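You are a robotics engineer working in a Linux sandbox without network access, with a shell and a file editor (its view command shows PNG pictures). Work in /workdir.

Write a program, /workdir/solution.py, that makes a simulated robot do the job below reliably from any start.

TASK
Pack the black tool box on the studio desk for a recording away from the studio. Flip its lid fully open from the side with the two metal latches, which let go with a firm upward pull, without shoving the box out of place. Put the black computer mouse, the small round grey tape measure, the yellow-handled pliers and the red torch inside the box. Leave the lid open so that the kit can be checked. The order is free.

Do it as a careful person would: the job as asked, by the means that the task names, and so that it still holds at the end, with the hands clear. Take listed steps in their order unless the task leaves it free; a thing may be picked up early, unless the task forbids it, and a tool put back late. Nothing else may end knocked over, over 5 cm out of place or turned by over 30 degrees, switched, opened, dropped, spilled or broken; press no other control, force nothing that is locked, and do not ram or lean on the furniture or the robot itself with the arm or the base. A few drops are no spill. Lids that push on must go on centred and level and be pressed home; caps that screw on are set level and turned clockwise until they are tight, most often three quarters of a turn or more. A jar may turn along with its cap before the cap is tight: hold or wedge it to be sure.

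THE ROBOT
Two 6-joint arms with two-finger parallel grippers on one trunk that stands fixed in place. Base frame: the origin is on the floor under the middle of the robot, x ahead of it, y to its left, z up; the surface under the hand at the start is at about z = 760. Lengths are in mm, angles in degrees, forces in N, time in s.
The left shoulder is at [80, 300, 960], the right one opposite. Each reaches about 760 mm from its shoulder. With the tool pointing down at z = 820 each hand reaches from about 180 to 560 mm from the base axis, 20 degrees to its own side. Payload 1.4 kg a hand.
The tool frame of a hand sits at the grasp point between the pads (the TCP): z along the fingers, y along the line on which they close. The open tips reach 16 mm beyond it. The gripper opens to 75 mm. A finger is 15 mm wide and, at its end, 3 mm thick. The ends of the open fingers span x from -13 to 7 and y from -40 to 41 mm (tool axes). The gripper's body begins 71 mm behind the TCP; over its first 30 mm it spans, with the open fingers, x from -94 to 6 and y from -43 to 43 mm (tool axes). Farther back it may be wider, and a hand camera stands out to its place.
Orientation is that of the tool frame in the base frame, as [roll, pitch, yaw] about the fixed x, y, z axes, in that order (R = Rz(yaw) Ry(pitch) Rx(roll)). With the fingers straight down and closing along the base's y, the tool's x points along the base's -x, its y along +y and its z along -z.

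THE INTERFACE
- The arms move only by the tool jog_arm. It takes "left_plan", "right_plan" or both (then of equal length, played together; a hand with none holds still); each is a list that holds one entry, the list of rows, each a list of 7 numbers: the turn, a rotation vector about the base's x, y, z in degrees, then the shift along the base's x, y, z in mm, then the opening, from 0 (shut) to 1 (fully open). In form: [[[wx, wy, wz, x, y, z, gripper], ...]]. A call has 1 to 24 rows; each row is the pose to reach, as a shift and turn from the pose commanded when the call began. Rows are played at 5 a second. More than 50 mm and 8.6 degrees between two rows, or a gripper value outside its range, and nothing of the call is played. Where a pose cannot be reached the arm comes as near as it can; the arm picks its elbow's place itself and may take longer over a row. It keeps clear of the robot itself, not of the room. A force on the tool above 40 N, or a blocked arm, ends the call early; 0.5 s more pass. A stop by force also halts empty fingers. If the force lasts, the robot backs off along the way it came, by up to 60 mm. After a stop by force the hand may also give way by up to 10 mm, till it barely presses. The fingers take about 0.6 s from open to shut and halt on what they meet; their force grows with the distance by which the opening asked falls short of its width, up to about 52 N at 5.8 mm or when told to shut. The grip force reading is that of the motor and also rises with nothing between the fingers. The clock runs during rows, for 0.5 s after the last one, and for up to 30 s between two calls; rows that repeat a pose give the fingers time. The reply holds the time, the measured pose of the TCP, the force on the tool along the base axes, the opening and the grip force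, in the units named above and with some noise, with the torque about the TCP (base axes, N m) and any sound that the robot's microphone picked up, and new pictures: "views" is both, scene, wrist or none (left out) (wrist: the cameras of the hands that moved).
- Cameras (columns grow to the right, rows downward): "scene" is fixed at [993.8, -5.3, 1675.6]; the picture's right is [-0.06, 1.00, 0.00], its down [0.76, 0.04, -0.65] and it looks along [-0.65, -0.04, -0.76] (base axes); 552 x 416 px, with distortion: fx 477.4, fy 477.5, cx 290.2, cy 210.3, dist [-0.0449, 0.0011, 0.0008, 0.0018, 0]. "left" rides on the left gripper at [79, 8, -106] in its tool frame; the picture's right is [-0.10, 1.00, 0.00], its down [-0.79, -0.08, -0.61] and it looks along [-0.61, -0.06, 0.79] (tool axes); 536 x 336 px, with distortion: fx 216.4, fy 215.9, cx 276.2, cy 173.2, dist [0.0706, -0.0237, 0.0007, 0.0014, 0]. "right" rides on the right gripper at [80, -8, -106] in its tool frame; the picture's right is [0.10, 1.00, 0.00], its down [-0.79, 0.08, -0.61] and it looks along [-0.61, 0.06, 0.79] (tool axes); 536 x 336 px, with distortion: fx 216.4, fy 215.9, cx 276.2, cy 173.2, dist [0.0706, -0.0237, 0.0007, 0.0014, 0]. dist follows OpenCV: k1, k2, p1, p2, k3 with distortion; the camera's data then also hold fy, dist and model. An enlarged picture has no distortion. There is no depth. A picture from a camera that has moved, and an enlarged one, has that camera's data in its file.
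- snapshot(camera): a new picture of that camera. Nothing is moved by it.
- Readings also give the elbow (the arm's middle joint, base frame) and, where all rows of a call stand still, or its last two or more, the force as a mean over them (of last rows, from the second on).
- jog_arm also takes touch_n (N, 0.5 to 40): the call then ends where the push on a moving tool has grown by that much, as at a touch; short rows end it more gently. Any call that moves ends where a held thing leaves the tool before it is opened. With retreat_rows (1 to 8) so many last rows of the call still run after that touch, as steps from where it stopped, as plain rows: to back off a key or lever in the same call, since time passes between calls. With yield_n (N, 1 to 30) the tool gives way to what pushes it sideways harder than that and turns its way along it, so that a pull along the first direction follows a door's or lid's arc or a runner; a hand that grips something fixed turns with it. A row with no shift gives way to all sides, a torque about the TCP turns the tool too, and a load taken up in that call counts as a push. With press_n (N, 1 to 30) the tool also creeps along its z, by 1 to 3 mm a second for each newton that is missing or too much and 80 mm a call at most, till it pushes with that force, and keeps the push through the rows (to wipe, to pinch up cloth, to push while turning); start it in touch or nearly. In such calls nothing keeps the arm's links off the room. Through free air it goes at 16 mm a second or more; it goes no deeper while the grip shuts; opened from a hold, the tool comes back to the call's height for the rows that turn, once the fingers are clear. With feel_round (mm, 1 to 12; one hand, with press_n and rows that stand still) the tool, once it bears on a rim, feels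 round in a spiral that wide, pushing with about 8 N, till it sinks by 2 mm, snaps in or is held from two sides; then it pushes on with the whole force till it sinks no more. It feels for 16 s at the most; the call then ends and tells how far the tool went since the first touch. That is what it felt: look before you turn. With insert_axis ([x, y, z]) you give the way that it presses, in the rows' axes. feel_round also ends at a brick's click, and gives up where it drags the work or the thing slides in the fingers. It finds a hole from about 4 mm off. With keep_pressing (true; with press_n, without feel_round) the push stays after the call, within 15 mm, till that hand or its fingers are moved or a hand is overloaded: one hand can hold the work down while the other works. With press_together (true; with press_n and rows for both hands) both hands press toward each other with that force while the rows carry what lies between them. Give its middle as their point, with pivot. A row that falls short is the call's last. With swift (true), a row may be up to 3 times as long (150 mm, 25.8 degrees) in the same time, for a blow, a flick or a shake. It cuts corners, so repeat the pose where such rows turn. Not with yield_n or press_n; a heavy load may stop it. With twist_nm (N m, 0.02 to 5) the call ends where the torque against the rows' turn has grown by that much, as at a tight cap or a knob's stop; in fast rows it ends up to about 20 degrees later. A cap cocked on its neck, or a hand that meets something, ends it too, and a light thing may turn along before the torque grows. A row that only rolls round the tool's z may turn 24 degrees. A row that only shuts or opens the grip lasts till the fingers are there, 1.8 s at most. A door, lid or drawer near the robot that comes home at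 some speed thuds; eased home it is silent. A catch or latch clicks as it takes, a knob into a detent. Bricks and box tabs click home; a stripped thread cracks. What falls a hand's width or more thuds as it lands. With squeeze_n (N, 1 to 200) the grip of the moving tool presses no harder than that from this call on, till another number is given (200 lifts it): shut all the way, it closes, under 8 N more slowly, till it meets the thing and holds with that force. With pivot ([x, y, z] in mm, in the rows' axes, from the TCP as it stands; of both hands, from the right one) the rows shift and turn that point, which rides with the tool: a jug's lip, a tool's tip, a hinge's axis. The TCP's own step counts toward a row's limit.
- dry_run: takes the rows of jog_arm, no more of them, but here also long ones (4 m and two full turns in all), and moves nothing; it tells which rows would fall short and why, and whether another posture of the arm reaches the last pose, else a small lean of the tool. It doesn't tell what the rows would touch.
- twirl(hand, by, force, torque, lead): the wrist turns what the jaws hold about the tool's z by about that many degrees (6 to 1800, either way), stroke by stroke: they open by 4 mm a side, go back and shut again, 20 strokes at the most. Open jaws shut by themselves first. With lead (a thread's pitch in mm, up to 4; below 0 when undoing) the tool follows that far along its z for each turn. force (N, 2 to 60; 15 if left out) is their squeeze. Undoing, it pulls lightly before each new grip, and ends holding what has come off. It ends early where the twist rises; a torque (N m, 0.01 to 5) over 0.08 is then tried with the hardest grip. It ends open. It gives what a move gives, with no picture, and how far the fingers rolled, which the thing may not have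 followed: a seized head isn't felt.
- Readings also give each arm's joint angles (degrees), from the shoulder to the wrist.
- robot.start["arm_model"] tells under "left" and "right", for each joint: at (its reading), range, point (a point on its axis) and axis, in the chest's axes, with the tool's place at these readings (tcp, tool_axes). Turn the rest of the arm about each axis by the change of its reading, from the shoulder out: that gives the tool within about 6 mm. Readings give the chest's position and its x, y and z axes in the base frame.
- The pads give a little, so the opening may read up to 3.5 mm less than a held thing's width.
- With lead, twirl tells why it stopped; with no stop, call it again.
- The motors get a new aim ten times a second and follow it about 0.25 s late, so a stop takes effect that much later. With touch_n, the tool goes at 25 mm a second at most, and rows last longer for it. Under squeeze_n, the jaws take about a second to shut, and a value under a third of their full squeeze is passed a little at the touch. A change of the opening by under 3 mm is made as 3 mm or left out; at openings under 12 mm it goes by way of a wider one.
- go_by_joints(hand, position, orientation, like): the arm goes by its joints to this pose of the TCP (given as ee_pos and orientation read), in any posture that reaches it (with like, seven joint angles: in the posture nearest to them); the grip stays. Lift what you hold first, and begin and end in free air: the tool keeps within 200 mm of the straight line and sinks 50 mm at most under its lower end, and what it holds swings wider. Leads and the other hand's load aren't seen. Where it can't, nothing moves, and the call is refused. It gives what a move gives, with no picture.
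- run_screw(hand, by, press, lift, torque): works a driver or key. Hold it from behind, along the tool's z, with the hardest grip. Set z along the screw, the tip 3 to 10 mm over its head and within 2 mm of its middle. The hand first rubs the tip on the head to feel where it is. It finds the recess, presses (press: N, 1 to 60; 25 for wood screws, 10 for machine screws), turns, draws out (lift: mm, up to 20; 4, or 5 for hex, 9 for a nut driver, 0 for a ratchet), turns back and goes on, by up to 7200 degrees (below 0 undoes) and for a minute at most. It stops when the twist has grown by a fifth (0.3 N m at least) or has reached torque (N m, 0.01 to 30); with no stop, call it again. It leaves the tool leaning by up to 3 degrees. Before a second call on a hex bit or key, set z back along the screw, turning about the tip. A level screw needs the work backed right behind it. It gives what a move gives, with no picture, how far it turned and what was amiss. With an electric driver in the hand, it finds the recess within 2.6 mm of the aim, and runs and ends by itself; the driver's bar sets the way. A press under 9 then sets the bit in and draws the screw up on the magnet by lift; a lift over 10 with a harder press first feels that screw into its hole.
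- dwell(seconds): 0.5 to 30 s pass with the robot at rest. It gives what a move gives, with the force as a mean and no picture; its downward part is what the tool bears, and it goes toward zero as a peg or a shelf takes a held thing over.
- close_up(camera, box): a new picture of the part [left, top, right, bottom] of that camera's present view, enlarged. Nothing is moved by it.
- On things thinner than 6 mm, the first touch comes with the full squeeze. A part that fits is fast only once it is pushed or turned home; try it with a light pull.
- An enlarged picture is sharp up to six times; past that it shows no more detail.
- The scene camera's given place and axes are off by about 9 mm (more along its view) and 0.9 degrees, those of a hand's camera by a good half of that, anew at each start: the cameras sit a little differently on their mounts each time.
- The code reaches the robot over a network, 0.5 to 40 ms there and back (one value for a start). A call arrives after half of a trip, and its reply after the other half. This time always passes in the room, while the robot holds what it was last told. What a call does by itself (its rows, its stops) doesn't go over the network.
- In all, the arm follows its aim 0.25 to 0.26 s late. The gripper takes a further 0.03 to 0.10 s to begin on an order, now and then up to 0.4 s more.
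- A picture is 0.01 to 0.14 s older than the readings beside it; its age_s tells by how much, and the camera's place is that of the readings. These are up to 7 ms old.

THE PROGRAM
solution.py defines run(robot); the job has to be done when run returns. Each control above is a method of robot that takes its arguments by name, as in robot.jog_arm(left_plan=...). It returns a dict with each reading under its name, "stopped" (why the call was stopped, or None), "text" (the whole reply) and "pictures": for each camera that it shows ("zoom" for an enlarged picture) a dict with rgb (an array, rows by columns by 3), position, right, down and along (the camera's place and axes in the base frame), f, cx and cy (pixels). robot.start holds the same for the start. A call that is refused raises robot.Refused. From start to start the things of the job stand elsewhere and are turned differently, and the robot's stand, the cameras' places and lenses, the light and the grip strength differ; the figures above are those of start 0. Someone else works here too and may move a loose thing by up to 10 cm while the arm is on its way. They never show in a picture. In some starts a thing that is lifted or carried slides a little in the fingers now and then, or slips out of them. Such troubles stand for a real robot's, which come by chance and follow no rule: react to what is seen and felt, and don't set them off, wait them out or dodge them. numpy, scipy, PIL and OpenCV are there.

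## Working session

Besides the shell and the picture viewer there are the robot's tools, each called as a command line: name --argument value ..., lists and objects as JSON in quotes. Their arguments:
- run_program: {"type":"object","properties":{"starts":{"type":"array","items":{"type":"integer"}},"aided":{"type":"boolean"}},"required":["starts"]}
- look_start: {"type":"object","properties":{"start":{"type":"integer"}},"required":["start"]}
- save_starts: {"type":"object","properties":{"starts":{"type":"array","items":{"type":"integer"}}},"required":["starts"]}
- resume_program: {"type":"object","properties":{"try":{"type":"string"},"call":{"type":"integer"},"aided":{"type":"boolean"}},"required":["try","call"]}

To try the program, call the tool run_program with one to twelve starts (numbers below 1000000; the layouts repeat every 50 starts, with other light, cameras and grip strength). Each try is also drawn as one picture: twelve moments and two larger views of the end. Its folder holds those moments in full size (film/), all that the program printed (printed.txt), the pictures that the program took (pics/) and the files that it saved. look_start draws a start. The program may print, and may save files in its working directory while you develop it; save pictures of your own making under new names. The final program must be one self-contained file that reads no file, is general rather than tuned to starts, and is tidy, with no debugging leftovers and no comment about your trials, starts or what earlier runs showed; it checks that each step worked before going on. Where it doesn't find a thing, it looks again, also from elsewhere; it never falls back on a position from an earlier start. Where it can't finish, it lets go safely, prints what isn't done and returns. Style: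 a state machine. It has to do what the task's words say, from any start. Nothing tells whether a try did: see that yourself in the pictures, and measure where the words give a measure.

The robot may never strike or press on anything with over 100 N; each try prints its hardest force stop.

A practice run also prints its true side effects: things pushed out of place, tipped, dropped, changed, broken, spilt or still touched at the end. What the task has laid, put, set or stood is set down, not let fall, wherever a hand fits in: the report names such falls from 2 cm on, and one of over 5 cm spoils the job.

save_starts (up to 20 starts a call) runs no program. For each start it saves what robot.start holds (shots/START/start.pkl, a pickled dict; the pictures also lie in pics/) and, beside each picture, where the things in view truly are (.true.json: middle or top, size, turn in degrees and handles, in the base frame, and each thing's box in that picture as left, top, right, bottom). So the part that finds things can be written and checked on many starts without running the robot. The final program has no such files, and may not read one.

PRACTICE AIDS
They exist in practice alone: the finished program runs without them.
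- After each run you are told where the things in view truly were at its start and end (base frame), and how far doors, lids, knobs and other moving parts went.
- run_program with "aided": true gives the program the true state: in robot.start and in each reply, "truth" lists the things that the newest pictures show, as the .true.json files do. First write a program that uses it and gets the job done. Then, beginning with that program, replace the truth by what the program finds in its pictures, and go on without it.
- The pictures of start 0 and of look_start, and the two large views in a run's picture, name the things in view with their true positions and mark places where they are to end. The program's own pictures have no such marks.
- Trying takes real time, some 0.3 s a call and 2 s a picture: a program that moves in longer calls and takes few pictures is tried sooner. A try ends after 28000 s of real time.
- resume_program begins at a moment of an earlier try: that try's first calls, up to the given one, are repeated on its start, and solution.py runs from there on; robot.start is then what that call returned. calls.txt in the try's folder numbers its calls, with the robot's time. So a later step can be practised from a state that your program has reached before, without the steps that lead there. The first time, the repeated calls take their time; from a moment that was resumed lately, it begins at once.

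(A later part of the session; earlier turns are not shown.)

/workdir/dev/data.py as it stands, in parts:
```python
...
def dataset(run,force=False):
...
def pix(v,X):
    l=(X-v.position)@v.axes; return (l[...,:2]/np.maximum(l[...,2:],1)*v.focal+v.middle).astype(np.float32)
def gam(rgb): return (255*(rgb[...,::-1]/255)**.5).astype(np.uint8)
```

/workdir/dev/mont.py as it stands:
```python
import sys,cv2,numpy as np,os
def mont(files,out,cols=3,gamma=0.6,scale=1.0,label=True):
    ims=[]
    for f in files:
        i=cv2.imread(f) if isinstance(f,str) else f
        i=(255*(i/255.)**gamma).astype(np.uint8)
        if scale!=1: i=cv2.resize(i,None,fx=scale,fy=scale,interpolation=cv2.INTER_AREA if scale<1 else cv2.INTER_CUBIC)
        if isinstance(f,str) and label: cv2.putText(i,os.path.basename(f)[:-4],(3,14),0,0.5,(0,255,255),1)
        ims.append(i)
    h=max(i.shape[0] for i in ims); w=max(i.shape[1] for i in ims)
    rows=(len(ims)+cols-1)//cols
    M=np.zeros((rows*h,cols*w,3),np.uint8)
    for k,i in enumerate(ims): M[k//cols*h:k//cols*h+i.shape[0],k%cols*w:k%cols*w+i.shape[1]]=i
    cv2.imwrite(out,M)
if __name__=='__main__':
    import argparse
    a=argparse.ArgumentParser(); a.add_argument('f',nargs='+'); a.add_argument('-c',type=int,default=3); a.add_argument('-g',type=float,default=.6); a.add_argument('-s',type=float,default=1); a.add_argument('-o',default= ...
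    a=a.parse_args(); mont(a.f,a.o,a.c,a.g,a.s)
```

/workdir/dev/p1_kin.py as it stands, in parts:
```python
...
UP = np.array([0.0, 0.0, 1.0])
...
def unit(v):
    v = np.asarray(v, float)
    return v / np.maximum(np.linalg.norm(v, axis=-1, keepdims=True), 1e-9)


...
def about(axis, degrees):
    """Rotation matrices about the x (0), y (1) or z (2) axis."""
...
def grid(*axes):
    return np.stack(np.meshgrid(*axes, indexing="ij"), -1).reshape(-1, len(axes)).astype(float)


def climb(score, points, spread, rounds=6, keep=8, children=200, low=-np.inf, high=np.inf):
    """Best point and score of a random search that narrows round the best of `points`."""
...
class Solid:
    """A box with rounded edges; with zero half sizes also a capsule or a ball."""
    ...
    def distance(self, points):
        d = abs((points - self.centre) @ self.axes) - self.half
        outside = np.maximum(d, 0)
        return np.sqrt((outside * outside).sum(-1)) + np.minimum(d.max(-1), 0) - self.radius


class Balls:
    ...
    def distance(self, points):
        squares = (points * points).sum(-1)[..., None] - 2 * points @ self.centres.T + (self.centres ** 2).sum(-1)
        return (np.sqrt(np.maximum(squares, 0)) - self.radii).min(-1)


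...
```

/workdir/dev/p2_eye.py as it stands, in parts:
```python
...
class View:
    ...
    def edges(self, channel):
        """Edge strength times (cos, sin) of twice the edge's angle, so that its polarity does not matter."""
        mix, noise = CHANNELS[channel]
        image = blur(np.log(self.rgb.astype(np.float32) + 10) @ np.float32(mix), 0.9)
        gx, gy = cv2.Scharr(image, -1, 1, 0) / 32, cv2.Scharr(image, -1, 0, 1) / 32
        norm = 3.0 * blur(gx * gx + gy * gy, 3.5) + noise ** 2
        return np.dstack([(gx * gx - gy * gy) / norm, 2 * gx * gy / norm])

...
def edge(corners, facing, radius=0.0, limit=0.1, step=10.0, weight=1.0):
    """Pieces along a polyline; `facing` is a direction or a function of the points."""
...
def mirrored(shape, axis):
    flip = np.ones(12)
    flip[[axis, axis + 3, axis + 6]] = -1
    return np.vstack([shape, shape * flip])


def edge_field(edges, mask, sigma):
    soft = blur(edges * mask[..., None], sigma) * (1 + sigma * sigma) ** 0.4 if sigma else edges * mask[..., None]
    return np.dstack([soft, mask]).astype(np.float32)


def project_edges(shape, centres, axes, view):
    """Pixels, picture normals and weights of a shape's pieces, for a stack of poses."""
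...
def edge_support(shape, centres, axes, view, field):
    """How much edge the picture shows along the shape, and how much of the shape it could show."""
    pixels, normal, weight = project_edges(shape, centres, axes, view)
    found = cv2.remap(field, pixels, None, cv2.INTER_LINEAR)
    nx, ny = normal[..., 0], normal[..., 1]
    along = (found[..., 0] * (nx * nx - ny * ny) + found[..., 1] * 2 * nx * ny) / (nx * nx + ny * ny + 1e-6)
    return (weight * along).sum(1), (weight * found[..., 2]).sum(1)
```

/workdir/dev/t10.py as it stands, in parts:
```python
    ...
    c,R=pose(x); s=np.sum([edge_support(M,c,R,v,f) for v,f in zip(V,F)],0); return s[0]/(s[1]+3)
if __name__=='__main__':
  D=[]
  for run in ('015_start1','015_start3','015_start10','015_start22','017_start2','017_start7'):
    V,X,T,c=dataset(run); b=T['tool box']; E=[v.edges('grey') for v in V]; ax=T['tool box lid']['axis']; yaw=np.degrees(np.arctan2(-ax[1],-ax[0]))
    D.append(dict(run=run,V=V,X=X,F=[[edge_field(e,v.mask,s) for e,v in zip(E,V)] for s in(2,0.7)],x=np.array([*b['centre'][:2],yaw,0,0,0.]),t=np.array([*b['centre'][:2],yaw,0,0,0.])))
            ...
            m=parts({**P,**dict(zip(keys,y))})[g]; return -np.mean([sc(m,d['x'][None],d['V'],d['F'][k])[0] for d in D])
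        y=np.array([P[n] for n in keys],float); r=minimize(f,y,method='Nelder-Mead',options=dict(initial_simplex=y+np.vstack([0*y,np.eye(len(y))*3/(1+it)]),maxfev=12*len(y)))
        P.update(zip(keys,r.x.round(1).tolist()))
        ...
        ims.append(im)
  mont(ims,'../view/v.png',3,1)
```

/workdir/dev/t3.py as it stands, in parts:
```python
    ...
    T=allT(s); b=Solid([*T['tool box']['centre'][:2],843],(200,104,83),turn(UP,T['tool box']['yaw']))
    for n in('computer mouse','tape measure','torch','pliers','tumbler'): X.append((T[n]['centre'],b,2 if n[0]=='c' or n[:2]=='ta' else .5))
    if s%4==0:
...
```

View /workdir/view/v.png

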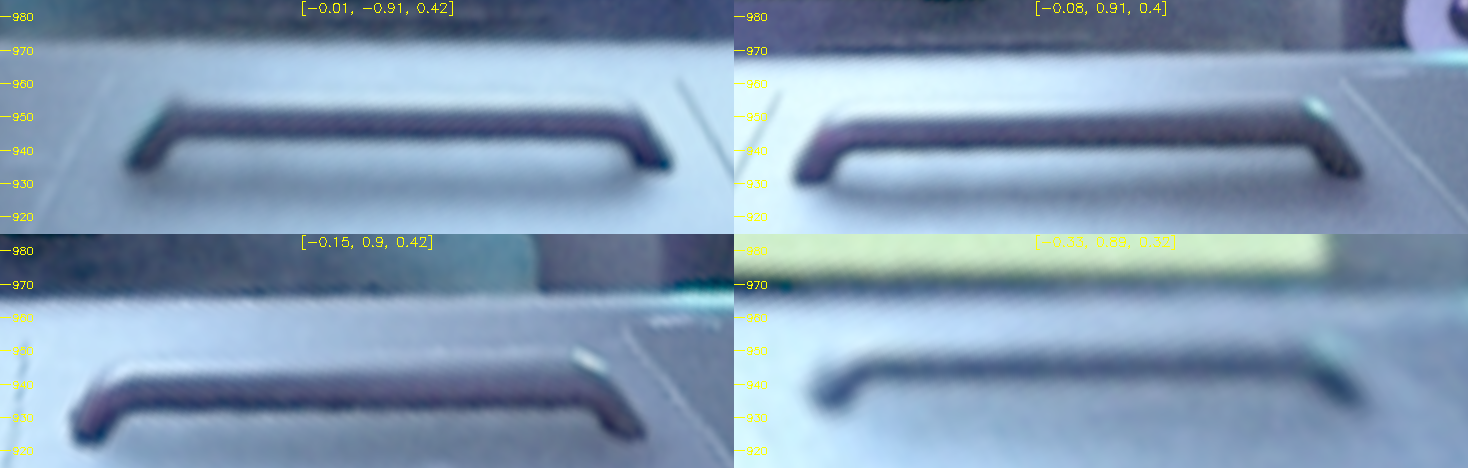

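```bash
cd /workdir/dev
cat > t12.py <<'E'
from data import *
ims=[]
for n,z0,da in (('torch',778,0),('pliers',768,0),('computer mouse',775,90),('tape measure',0,0)):
  for run in ('015_start1','015_start22','017_start2','015_start10'):
    V,X,T,c=dataset(run); b=T[n]; B=about(2,b['yaw']+da); o=np.array([*b['centre'][:2],0.]); s=.55
    a,y=np.meshgrid(np.arange(-105,105,s),np.arange(55,-55,-s)); P=o+(np.dstack([a,y,z0+0*a]) if z0 else np.dstack([a,0*a,793+y]))@B.T
    def good(v):
        d=v.position-(o+[0,0,780]); u=pix(v,P[::20,::20][2:-2,2:-2]); return cv2.remap(v.mask,u,None,0).mean()**4*abs(unit(d)@(UP if z0 else B[:,1]))**8/np.linalg.norm(d)
    v=max(V,key=good); im=cv2.remap(gam(v.rgb),pix(v,P),None,cv2.INTER_CUBIC)
    for t in range(-100,101,20):
        for u in range(-40,41,20): cv2.circle(im,(int((t+105)/s),int((55-u)/s)),1+(t==0 and u==0),(0,255,0),-1)
    cv2.putText(im,str((unit(v.position-o-[0,0,780])@B).round(2).tolist()),(5,12),0,.4,(0,255,255)); ims.append(im)
mont(ims,'../view/v.png',4,1)
E
python3 t12.py
```

```text
(no output)
```

View /workdir/view/v.png

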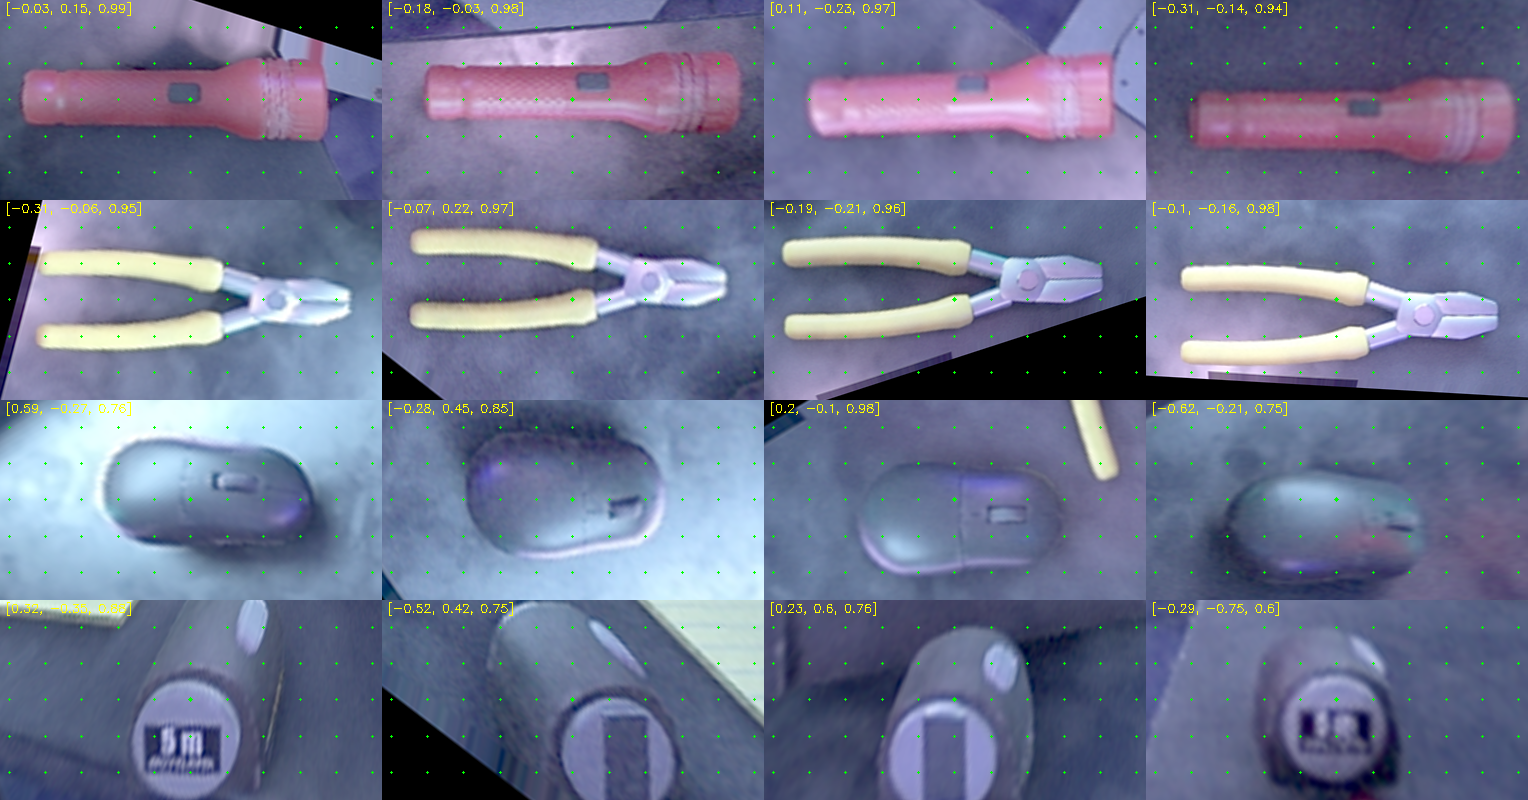

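```bash
cd /workdir/dev && export OMP_NUM_THREADS=1 OPENBLAS_NUM_THREADS=1; cat > t13.py <<'E'
from data import *
from scipy.optimize import minimize
def arc(centre,r,plane,a0=0,a1=360):
    t=np.radians(np.linspace(a0,a1,25)); p=np.tile(np.array(centre,float),(25,1)); p[:,plane[0]]+=r*np.cos(t); p[:,plane[1]]+=r*np.sin(t); return p
def mouse(g):
    core=np.vstack([arc((g('fx'),0,g('fz')),g('fr'),(0,1),0,90),[(g('mx'),g('my'),g('mz'))],arc((g('bx'),0,g('bz')),g('br'),(0,1),90,180)])
    return mirrored(edge(core,lambda p:p*[1,1,0]-np.clip(p,[g('bx'),0,0],[g('fx'),0,0])+[0,0,0],g('r'),0,step=g('step')),1)
def tape(g):
    c=np.array([g('cx'),0,g('cz')])
    return np.vstack([mirrored(np.vstack([edge(arc(c+[0,g('ry'),0],g('rr'),(0,2),-50,230),lambda p:unit((p-c)*[1,0,1])+[0,g('rf'),0],g('rt'),g('rl'),step=14),
      edge(arc(c+[0,g('dy'),0],g('dr'),(0,2)),(0,1,0),limit=.25,step=14)]),1)]+[edge([c-[0,12,0],c+[0,12,0]],(s,0,0),g('br'),.3,step=8) for s in(-1,1)])
def torch(g):
    return mirrored(np.vstack([edge([(-78,0,g('z0')),(18,0,g('z1'))],(0,1,0),g('r0'),0,step=16),edge([(45,0,22),(80,0,22)],(0,1,0),g('r1'),0,step=12),
       edge([(-g('x0'),0,g('z0')),(-g('x0'),12,g('z0'))],(-1,0,0),g('e0'),0,step=6),edge([(g('x1'),0,22),(g('x1'),18,22)],(1,0,0),g('e1'),0,step=9)]),1)
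def pliers(g):
    L=[(-80,g('y0'),8),(-35,g('y1'),8),(12,g('y2'),8)]
    return mirrored(np.vstack([edge(L,(0,s,0),g('r'),0,step=16) for s in(-1,1)]+[edge([(g('x0'),g('y0')-4,8),(g('x0'),g('y0')+4,8)],(-1,0,0),2,0,step=4),edge([(g('x1'),g('y2')-5,8),(g('x1'),g('y2')+4,8)],(1,0,0),2,0,step=4)]),1)
MOD={'computer mouse':(mouse,'grey',90,dict(fx=29,fz=10,fr=11,mx=0,my=13,mz=20,bx=-25,bz=16,br=15,r=16,step=7),['fx fz fr','mx my mz','bx bz br','r']),
'tape measure':(tape,'grey',0,dict(cx=-2,cz=33,ry=12,rr=30,rf=1,rt=3,rl=.5,dy=16,dr=26,br=33),['cz','ry rr rt','dy dr','br']),
'torch':(torch,'red',0,dict(z0=17,z1=20,r0=15,r1=22,x0=76,e0=8,x1=74,e1=10),['z0 z1 r0','r1','x0 e0','x1 e1']),
'pliers':(pliers,'yellow',0,dict(y0=20,y1=20,y2=13,r=7,x0=-84,x1=16),['y0 y1 y2 r','x0','x1'])}
def sc(M,x,V,F):
    c,R=np.c_[x[:,:2],760+0*x[:,0]],about(2,x[:,2]); s=np.sum([edge_support(M,c,R,v,f) for v,f in zip(V,F)],0); return s[0]/(s[1]+3)
if __name__=='__main__':
  DS=[dataset(r) for r in ('015_start1','015_start3','015_start10','015_start22','017_start2','017_start7')]; ims=[]
  for n,(fn,ch,da,P,groups) in MOD.items():
    D=[]
    for V,X,T,c in DS:
        b=T['tool box']; box=Solid([*b['centre'][:2],848],(200,104,88),about(2,b['yaw'])); t=T[n]; C=np.array(t['centre'])
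        V=[v for v in V if box.distance(C+(v.position-C)*np.linspace(0,1,30)[:,None]).min()>5 and cv2.remap(v.mask,pix(v,C[None,None]),None,0)[0,0]]
        x=np.array([*C[:2],t['yaw']+da]); D.append(dict(V=V,F=[[edge_field(v.edges(ch),v.mask,s) for v in V] for s in(2,.7)],x=x,t=x.copy()))
    for it in range(4):
        k=int(it>0); M=fn(P.get)
        for d in D: d['x'],d['v']=climb(lambda x:sc(M,x,d['V'],d['F'][k]),d['x']+(grid(*[np.arange(-12,13,4)]*2,[-5,0,5]) if it==0 else np.zeros((1,3))),np.array([3,3,3])/(1+it),5,4,40)
        if it in(0,3): print(n,len(M),[(len(d['V']),(d['x']-d['t']).round().tolist(),round(float(d['v']),2)) for d in D])
        for g in groups:
            keys=g.split()
            def f(y): m=fn({**P,**dict(zip(keys,y))}.get); return -np.mean([sc(m,d['x'][None],d['V'],d['F'][k])[0] for d in D])
            y=np.array([P[n] for n in keys],float); r=minimize(f,y,method='Nelder-Mead',options=dict(initial_simplex=y+np.vstack([0*y,np.eye(len(y))*2/(1+it)]),maxfev=12*len(y)))
            P.update(zip(keys,r.x.round(1).tolist()))
    print(P)
    for d in D[::2]:
        for v in d['V'][1:7:2]:
            px,_,w=project_edges(M,np.array([[*d['x'][:2],760]]),about(2,d['x'][2:]),v); px=px[0][w[0]>0]; c=px.mean(0); h=max(np.ptp(px,axis=0).max()*.7,20); s=85/h
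            im=cv2.warpAffine(gam(v.rgb),np.array([[s,0,85-s*c[0]],[0,s,85-s*c[1]]]),(170,170),flags=cv2.INTER_CUBIC)
            for u in (px-c)*s+85: cv2.circle(im,(int(u[0]+.5),int(u[1]+.5)),1,(0,255,0),-1)
            ims.append(im)
    while len(ims)%9: ims.append(ims[0]*0)
  mont(ims,'../view/v.png',9,1)
E
time python3 t13.py
```

```text
computer mouse 28 [(5, [-10.0, -10.0, -2.0], 0.53), (9, [-15.0, -9.0, -2.0], 0.45), (13, [-18.0, -1.0, -1.0], 0.39), (7, [-7.0, -1.0, 2.0], 0.44), (13, [0.0, 10.0, 2.0], 0.54), (8, [-7.0, -5.0, 3.0], 0.44)]
computer mouse 26 [(5, [-5.0, -10.0, -0.0], 0.55), (9, [-15.0, -10.0, -1.0], 0.43), (13, [-20.0, 0.0, 0.0], 0.34), (7, [-3.0, -5.0, -1.0], 0.42), (13, [4.0, 11.0, 0.0], 0.52), (8, [-6.0, -7.0, 3.0], 0.4)]
{'fx': 29.6, 'fz': 11.9, 'fr': 7.7, 'mx': 1.8, 'my': 9.6, 'mz': 16.9, 'bx': -24.5, 'bz': 15.0, 'br': 14.1, 'r': 15.8, 'step': 7}
tape measure 50 [(6, [11.0, -6.0, -3.0], 0.35), (10, [-3.0, -9.0, -1.0], 0.37), (11, [-6.0, -0.0, 5.0], 0.37), (6, [-3.0, -1.0, 5.0], 0.36), (12, [-9.0, 3.0, -0.0], 0.44), (13, [-1.0, 0.0, -3.0], 0.32)]
tape measure 48 [(6, [12.0, -7.0, -3.0], 0.42), (10, [-2.0, -8.0, -0.0], 0.45), (11, [-8.0, -2.0, 2.0], 0.43), (6, [-1.0, 1.0, 1.0], 0.38), (12, [-9.0, 4.0, 2.0], 0.48), (13, [-1.0, -3.0, -1.0], 0.43)]
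{'cx': -2, 'cz': 33.5, 'ry': 16.3, 'rr': 23.8, 'rf': 1, 'rt': 4.5, 'rl': 0.5, 'dy': 17.8, 'dr': 28.2, 'br': 34.3}
torch 26 [(8, [7.0, -6.0, -1.0], 0.7), (13, [-5.0, -5.0, -1.0], 0.55), (11, [-12.0, -8.0, -0.0], 0.55), (13, [-4.0, 2.0, 0.0], 0.6), (13, [-1.0, 3.0, 2.0], 0.65), (13, [-5.0, -0.0, -0.0], 0.64)]
torch 26 [(8, [7.0, -6.0, -0.0], 0.69), (13, [-4.0, -5.0, -0.0], 0.54), (11, [-12.0, -4.0, -0.0], 0.57), (13, [-4.0, 2.0, -0.0], 0.57), (13, [-2.0, 5.0, 2.0], 0.69), (13, [-4.0, -1.0, -0.0], 0.65)]
{'z0': 14.2, 'z1': 18.2, 'r0': 16.0, 'r1': 22.8, 'x0': 63.5, 'e0': 21.4, 'x1': 47.3, 'e1': 37.2}
pliers 32 [(11, [-1.0, 1.0, 1.0], 0.59), (8, [-17.0, -6.0, -1.0], 0.59), (7, [-9.0, -1.0, -0.0], 0.57), (9, [-13.0, 6.0, -0.0], 0.62), (10, [11.0, 8.0, 2.0], 0.64), (7, [-7.0, 2.0, -1.0], 0.56)]
pliers 32 [(11, [-0.0, 1.0, 0.0], 0.54), (8, [-17.0, -7.0, -1.0], 0.6), (7, [-8.0, -0.0, -0.0], 0.57), (9, [-13.0, 6.0, -0.0], 0.59), (10, [11.0, 7.0, 2.0], 0.7), (7, [-7.0, 2.0, -1.0], 0.58)]
{'y0': 20.5, 'y1': 20.7, 'y2': 15.4, 'r': 7.9, 'x0': -83.6, 'x1': 16.4}
real	0m10.361s
user	0m10.264s
sys	0m0.456s
```

View /workdir/view/v.png

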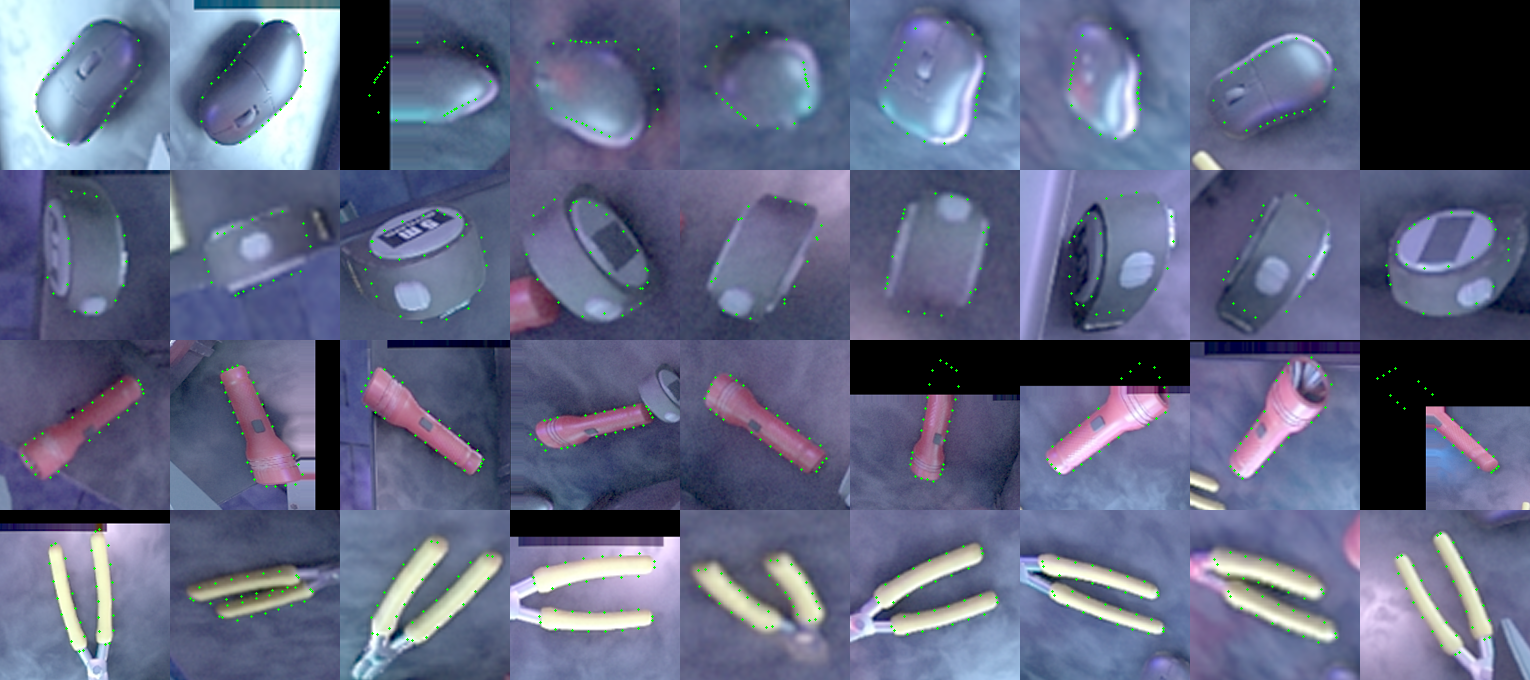

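```bash
cd /workdir; ls; ls dev runs; cat dev/p1_kin.py
```

```text
dev
pics
runs
shots
solution.py
start0
view
dev:
boxP.pkl
common.py
data.py
fake.py
feas.py
feas2.py
kin.py
lib0.py
mont.py
ov_arm.py
p1_kin.py
p2_eye.py
p2b_cal.py
p3_arm.py
probe_bot.py
probe_latch.py
sfm.py
t1.py
t10.py
t11.py
t12.py
t13.py
t2.py
t3.py
t4.py
t5.py
t6.py
t7.py
t8.py
t9.py
tail_log.py

runs:
002_start1
005_start21
006_start40
007_start40
008_start40
009_start47
010_start40
011_start40
012_start40
013_start40
014_start40
015_start1
015_start10
015_start22
015_start3
016_start22
017_start2
017_start7
import copy
import itertools

import cv2
import numpy as np
from scipy.spatial.transform import Rotation

DESK = 760.0
OPEN = 75.0
UP = np.array([0.0, 0.0, 1.0])
SIDES = {"left": 1.0, "right": -1.0}
RANDOM = np.random.default_rng(1)


# ---------------------------------------------------------------- geometry

def unit(v):
    v = np.asarray(v, float)
    return v / np.maximum(np.linalg.norm(v, axis=-1, keepdims=True), 1e-9)


def turn(axis, degrees):
    """Rotation matrix (or a stack of them) about an axis."""
    vectors = np.multiply.outer(np.asarray(degrees, float), unit(axis))
    return Rotation.from_rotvec(vectors.reshape(-1, 3), degrees=True).as_matrix().reshape(vectors.shape[:-1] + (3, 3))


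def rotvec(matrix):
    return Rotation.from_matrix(matrix).as_rotvec(degrees=True)


def rotmat(vector):
    return Rotation.from_rotvec(vector, degrees=True).as_matrix()


def wrap(degrees, period=360.0):
    return (degrees + period / 2) % period - period / 2


def about(axis, degrees):
    """Rotation matrices about the x (0), y (1) or z (2) axis."""
    angle = np.radians(np.asarray(degrees, float))
    i, j = (axis + 1) % 3, (axis + 2) % 3
    matrix = np.zeros(angle.shape + (3, 3))
    matrix[..., axis, axis] = 1
    matrix[..., i, i] = matrix[..., j, j] = np.cos(angle)
    matrix[..., j, i], matrix[..., i, j] = np.sin(angle), -np.sin(angle)
    return matrix


def apply(matrix, vector):
    return (matrix @ np.asarray(vector, float)[..., None])[..., 0]


def tool_axes(yaw, tilt=0.0, lean=0.0):
    """Fingers down with the camera behind them, seen along `yaw`; `tilt` swings
    the fingers forward about the closing line, `lean` swings them sideways."""
    return about(2, yaw) @ about(0, lean) @ about(1, 180.0 - np.asarray(tilt))


def grid(*axes):
    return np.stack(np.meshgrid(*axes, indexing="ij"), -1).reshape(-1, len(axes)).astype(float)


def climb(score, points, spread, rounds=6, keep=8, children=200, low=-np.inf, high=np.inf):
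    """Best point and score of a random search that narrows round the best of `points`."""
    values = score(points)
    for i in range(rounds):
        best = np.argsort(-values)[:keep]
        noise = RANDOM.normal(size=(children, points.shape[1]))
        noise *= (RANDOM.uniform(size=noise.shape) < 0.7) * np.multiply(spread, 0.15 ** (i / rounds))
        new = np.clip(points[RANDOM.choice(best, children)] + noise, low, high)
        points, values = np.vstack([points[best], new]), np.append(values[best], score(new))
    return points[values.argmax()], values.max()


# -------------------------------------------------------------- kinematics
# Joints: base yaw, shoulder, elbow, wrist pitch, wrist yaw, roll (degrees).

Q_LOW = np.array([-120.0, -88.0, 2.0, -88.0, -88.0, -118.0])
Q_HIGH = np.array([120.0, 118.0, 175.0, 88.0, 88.0, 118.0])
SHOULDER, UPPER_ARM, FOREARM, WRIST, HAND, CRANK = 20.0, 264.0, 252.2, 74.0, 166.3, 44.0
FOREARM_BEND = np.arctan2(60.0, 245.0)


def arm_base(side):
    return np.array([60.0, 300.0 * SIDES[side], 960.0])


def forward(side, q):
    """TCP, tool axes and the points (shoulder, elbow, forearm root, wrist, wrist centre, wrist motor)."""
    yaw, shoulder, elbow, pitch, swing, roll = np.moveaxis(np.radians(q), -1, 0)[..., None]
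    out = np.concatenate([np.cos(yaw), np.sin(yaw), 0 * yaw], -1)
    across = np.cross(UP, out)

    def along(angle):
        return np.sin(angle) * out + np.cos(angle) * UP

    slope = shoulder + elbow + pitch
    p_shoulder = arm_base(side) + SHOULDER * out
    p_elbow = p_shoulder + UPPER_ARM * along(shoulder)
    p_wrist = p_elbow + FOREARM * along(shoulder + elbow - FOREARM_BEND)
    p_centre = p_wrist + WRIST * along(slope)
    z = np.cos(swing) * along(slope) + np.sin(swing) * across
    x0 = along(slope + np.pi / 2)
    x = np.cos(roll) * x0 + np.sin(roll) * np.cross(z, x0)
    p_root = p_elbow + 60 * along(shoulder + elbow - np.pi / 2)
    points = np.stack([p_shoulder, p_elbow, p_root, p_wrist, p_centre, p_centre - 84 * x0], -2)
    return p_centre + HAND * z + CRANK * x, np.stack([x, np.cross(z, x), z], -1), points


def inverse(side, p, axes):
    """Joint angles for a tool pose (or a stack of them); NaN where it is out of reach."""
    x, z = axes[..., 0], axes[..., 2]
    w = p - HAND * z - CRANK * x - arm_base(side)
    x, z = np.broadcast_to(x, w.shape), np.broadcast_to(z, w.shape)
    yaw = np.arctan2(w[..., 1], w[..., 0])
    out = np.stack([np.cos(yaw), np.sin(yaw), 0 * yaw], -1)
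    swing = np.arcsin(np.clip((z * np.cross(UP, out)).sum(-1), -1, 1))
    slope = np.arctan2((z * out).sum(-1), z[..., 2]) % (2 * np.pi)
    r = (w * out).sum(-1) - WRIST * np.sin(slope) - SHOULDER
    h = w[..., 2] - WRIST * np.cos(slope)
    cosine = (r * r + h * h - UPPER_ARM ** 2 - FOREARM ** 2) / (2 * UPPER_ARM * FOREARM)
    bend = np.arccos(np.where(abs(cosine) <= 1, cosine, np.nan))
    shoulder = np.arctan2(r, h) - np.arctan2(FOREARM * np.sin(bend), UPPER_ARM + FOREARM * cosine)
    elbow = bend + FOREARM_BEND
    x0 = np.cos(slope)[..., None] * out - np.sin(slope)[..., None] * UP
    roll = np.arctan2((x * np.cross(z, x0)).sum(-1), (x * x0).sum(-1))
    return np.degrees(np.stack([yaw, shoulder, elbow, slope - shoulder - elbow, swing, roll], -1))


def joint_room(q):
    """Degrees left to the nearest joint limit or to the stretched elbow."""
    room = np.minimum(q - Q_LOW, Q_HIGH - q).min(-1)
    return np.nan_to_num(np.minimum(room, (q[..., 2] - 25.0) / 2), nan=-99.0)


# -------------------------------------------------------------- collisions

class Solid:
    """A box with rounded edges; with zero half sizes also a capsule or a ball."""

    def __init__(self, centre, half=(0, 0, 0), axes=np.eye(3), radius=0.0):
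        self.centre, self.half = np.asarray(centre, float), np.asarray(half, float)
        self.axes, self.radius = axes, radius

    def distance(self, points):
        d = abs((points - self.centre) @ self.axes) - self.half
        outside = np.maximum(d, 0)
        return np.sqrt((outside * outside).sum(-1)) + np.minimum(d.max(-1), 0) - self.radius


class Balls:
    """Several balls as one obstacle."""

    def __init__(self, centres, radii):
        self.centres, self.radii = centres, radii

    def distance(self, points):
        squares = (points * points).sum(-1)[..., None] - 2 * points @ self.centres.T + (self.centres ** 2).sum(-1)
        return (np.sqrt(np.maximum(squares, 0)) - self.radii).min(-1)


DESK_TOP = Solid([700, 0, DESK - 100], [1500, 1500, 100])
CHEST = Solid([50, 0, 835], [128, 445, 40])
MAST = Solid([0, 0, 1300], [0, 0, 450], radius=40)


def hand_balls(opening):
    """Balls (x, y, z, radius) in the tool frame that cover fingers, body and camera."""
    finger = [(2, 12, 4), (-6, 12, 4), (1, -2, 5), (-16, -2, 5), (-1, -20, 7), (-30, -20, 7),
              (-3, -42, 10), (-27, -42, 10), (-51, -42, 10), (-6, -68, 13), (-44, -68, 13), (-82, -68, 13)]
    balls = [(x, s * (opening / 2 + r - 2), z, r) for x, z, r in finger for s in (-1, 1)]
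    balls += [(x, y, -86, 18) for x in (-12, -76) for y in (-27, 0, 27)]
    balls += [(-44, 0, -120, 33), (2, 0, -126, 9), (26, 0, -123, 9), (52, 0, -120, 9), (84, 0, -113, 22)]
    return np.array(balls, float)


ARM_MIX = np.array([(1 - t, t, 0, 0, 0, 0) for t in (0.4, 0.6, 0.8, 1.0)]
                   + [(0, 0, 1 - t, t, 0, 0) for t in np.linspace(0, 1, 8)]
                   + [(0, 0, 0, 0.5, 0.5, 0), (0, 0, 0, 0, 1, 0), (0, 0, 0, 0, 0.45, 0.55), (0, 0, 0, 0, 0, 1)])
ARM_RADII = np.array([40] * 4 + [36] * 7 + [42, 36, 35, 39, 39], float)


def arm_balls(side, q, hand):
    """Centres (..., n, 3) and radii (n) of balls over the whole arm; `hand` are those in the tool frame."""
    tcp, axes, points = forward(side, q)
    centres = [tcp[..., None, :] + hand[:, :3] @ np.swapaxes(axes, -1, -2), ARM_MIX @ points]
    return np.concatenate(centres, -2), np.concatenate([hand[:, 3], ARM_RADII])


def clearance(side, q, hand, solids):
    """Smallest gap in mm between the arm and the solids, for each posture."""
    centres, radii = arm_balls(side, np.nan_to_num(q), hand)
    gaps = [(solid.distance(centres) - radii).min(-1) for solid in solids]
    return np.where(np.isnan(q).any(-1), -99.0, np.min(gaps, 0))


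Q_WEIGHT = np.array([1.0, 1.0, 0.8, 0.6, 0.5, 0.3])


def joint_line(a, b, step=2.0):
    count = int(np.linalg.norm((b - a) * Q_WEIGHT) / step) + 1
    return a + (b - a) * np.linspace(0, 1, count + 1)[:, None]


def find_path(start, goal, is_free, rounds=1200):
    """Corners of a free path in joint space (two random trees, then short cuts), or None."""
    def passable(a, b):
        return is_free(joint_line(a, b)).all()

    if passable(start, goal):
        return [start, goal]
    trees = [([start], [None]), ([goal], [None])]

    def grow(tree, target):
        nodes, parents = tree
        near = int(np.argmin(np.linalg.norm((np.array(nodes) - target) * Q_WEIGHT, axis=1)))
        line = joint_line(nodes[near], target)
        free = np.append(is_free(line), False)
        reach = int(np.argmin(free)) - 1
        if reach > 0:
            nodes.append(line[reach] if reach == len(line) - 1 else line[(reach + 1) * 2 // 3])
            parents.append(near)
        return reach > 0, reach == len(line) - 1

    def branch(tree):
        nodes, parents = tree
        index, out = len(nodes) - 1, []
        while index is not None:
            out.append(nodes[index])
            index = parents[index]
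        return out

    for i in range(rounds):
        middle = start + (goal - start) * RANDOM.uniform()
        spread = np.array([15, 25, 25, 30, 20, 20]) * (0.5 + min(i / 150, 1.5))
        target = np.clip(middle + RANDOM.normal(size=6) * spread, Q_LOW + 5, Q_HIGH - 5)
        first, second = trees[i % 2], trees[1 - i % 2]
        if grow(first, target)[0] and grow(second, first[0][-1])[1]:
            break
    else:
        return None
    path = branch(trees[0])[::-1] + branch(trees[1])[1:]
    for _ in range(40):
        i, j = sorted(RANDOM.choice(len(path) - 1, 2))
        a = path[i] + (path[i + 1] - path[i]) * RANDOM.uniform()
        b = path[j] + (path[j + 1] - path[j]) * RANDOM.uniform()
        if i < j and passable(a, b):
            path = path[:i + 1] + [a, b] + path[j + 1:]
    return path
```

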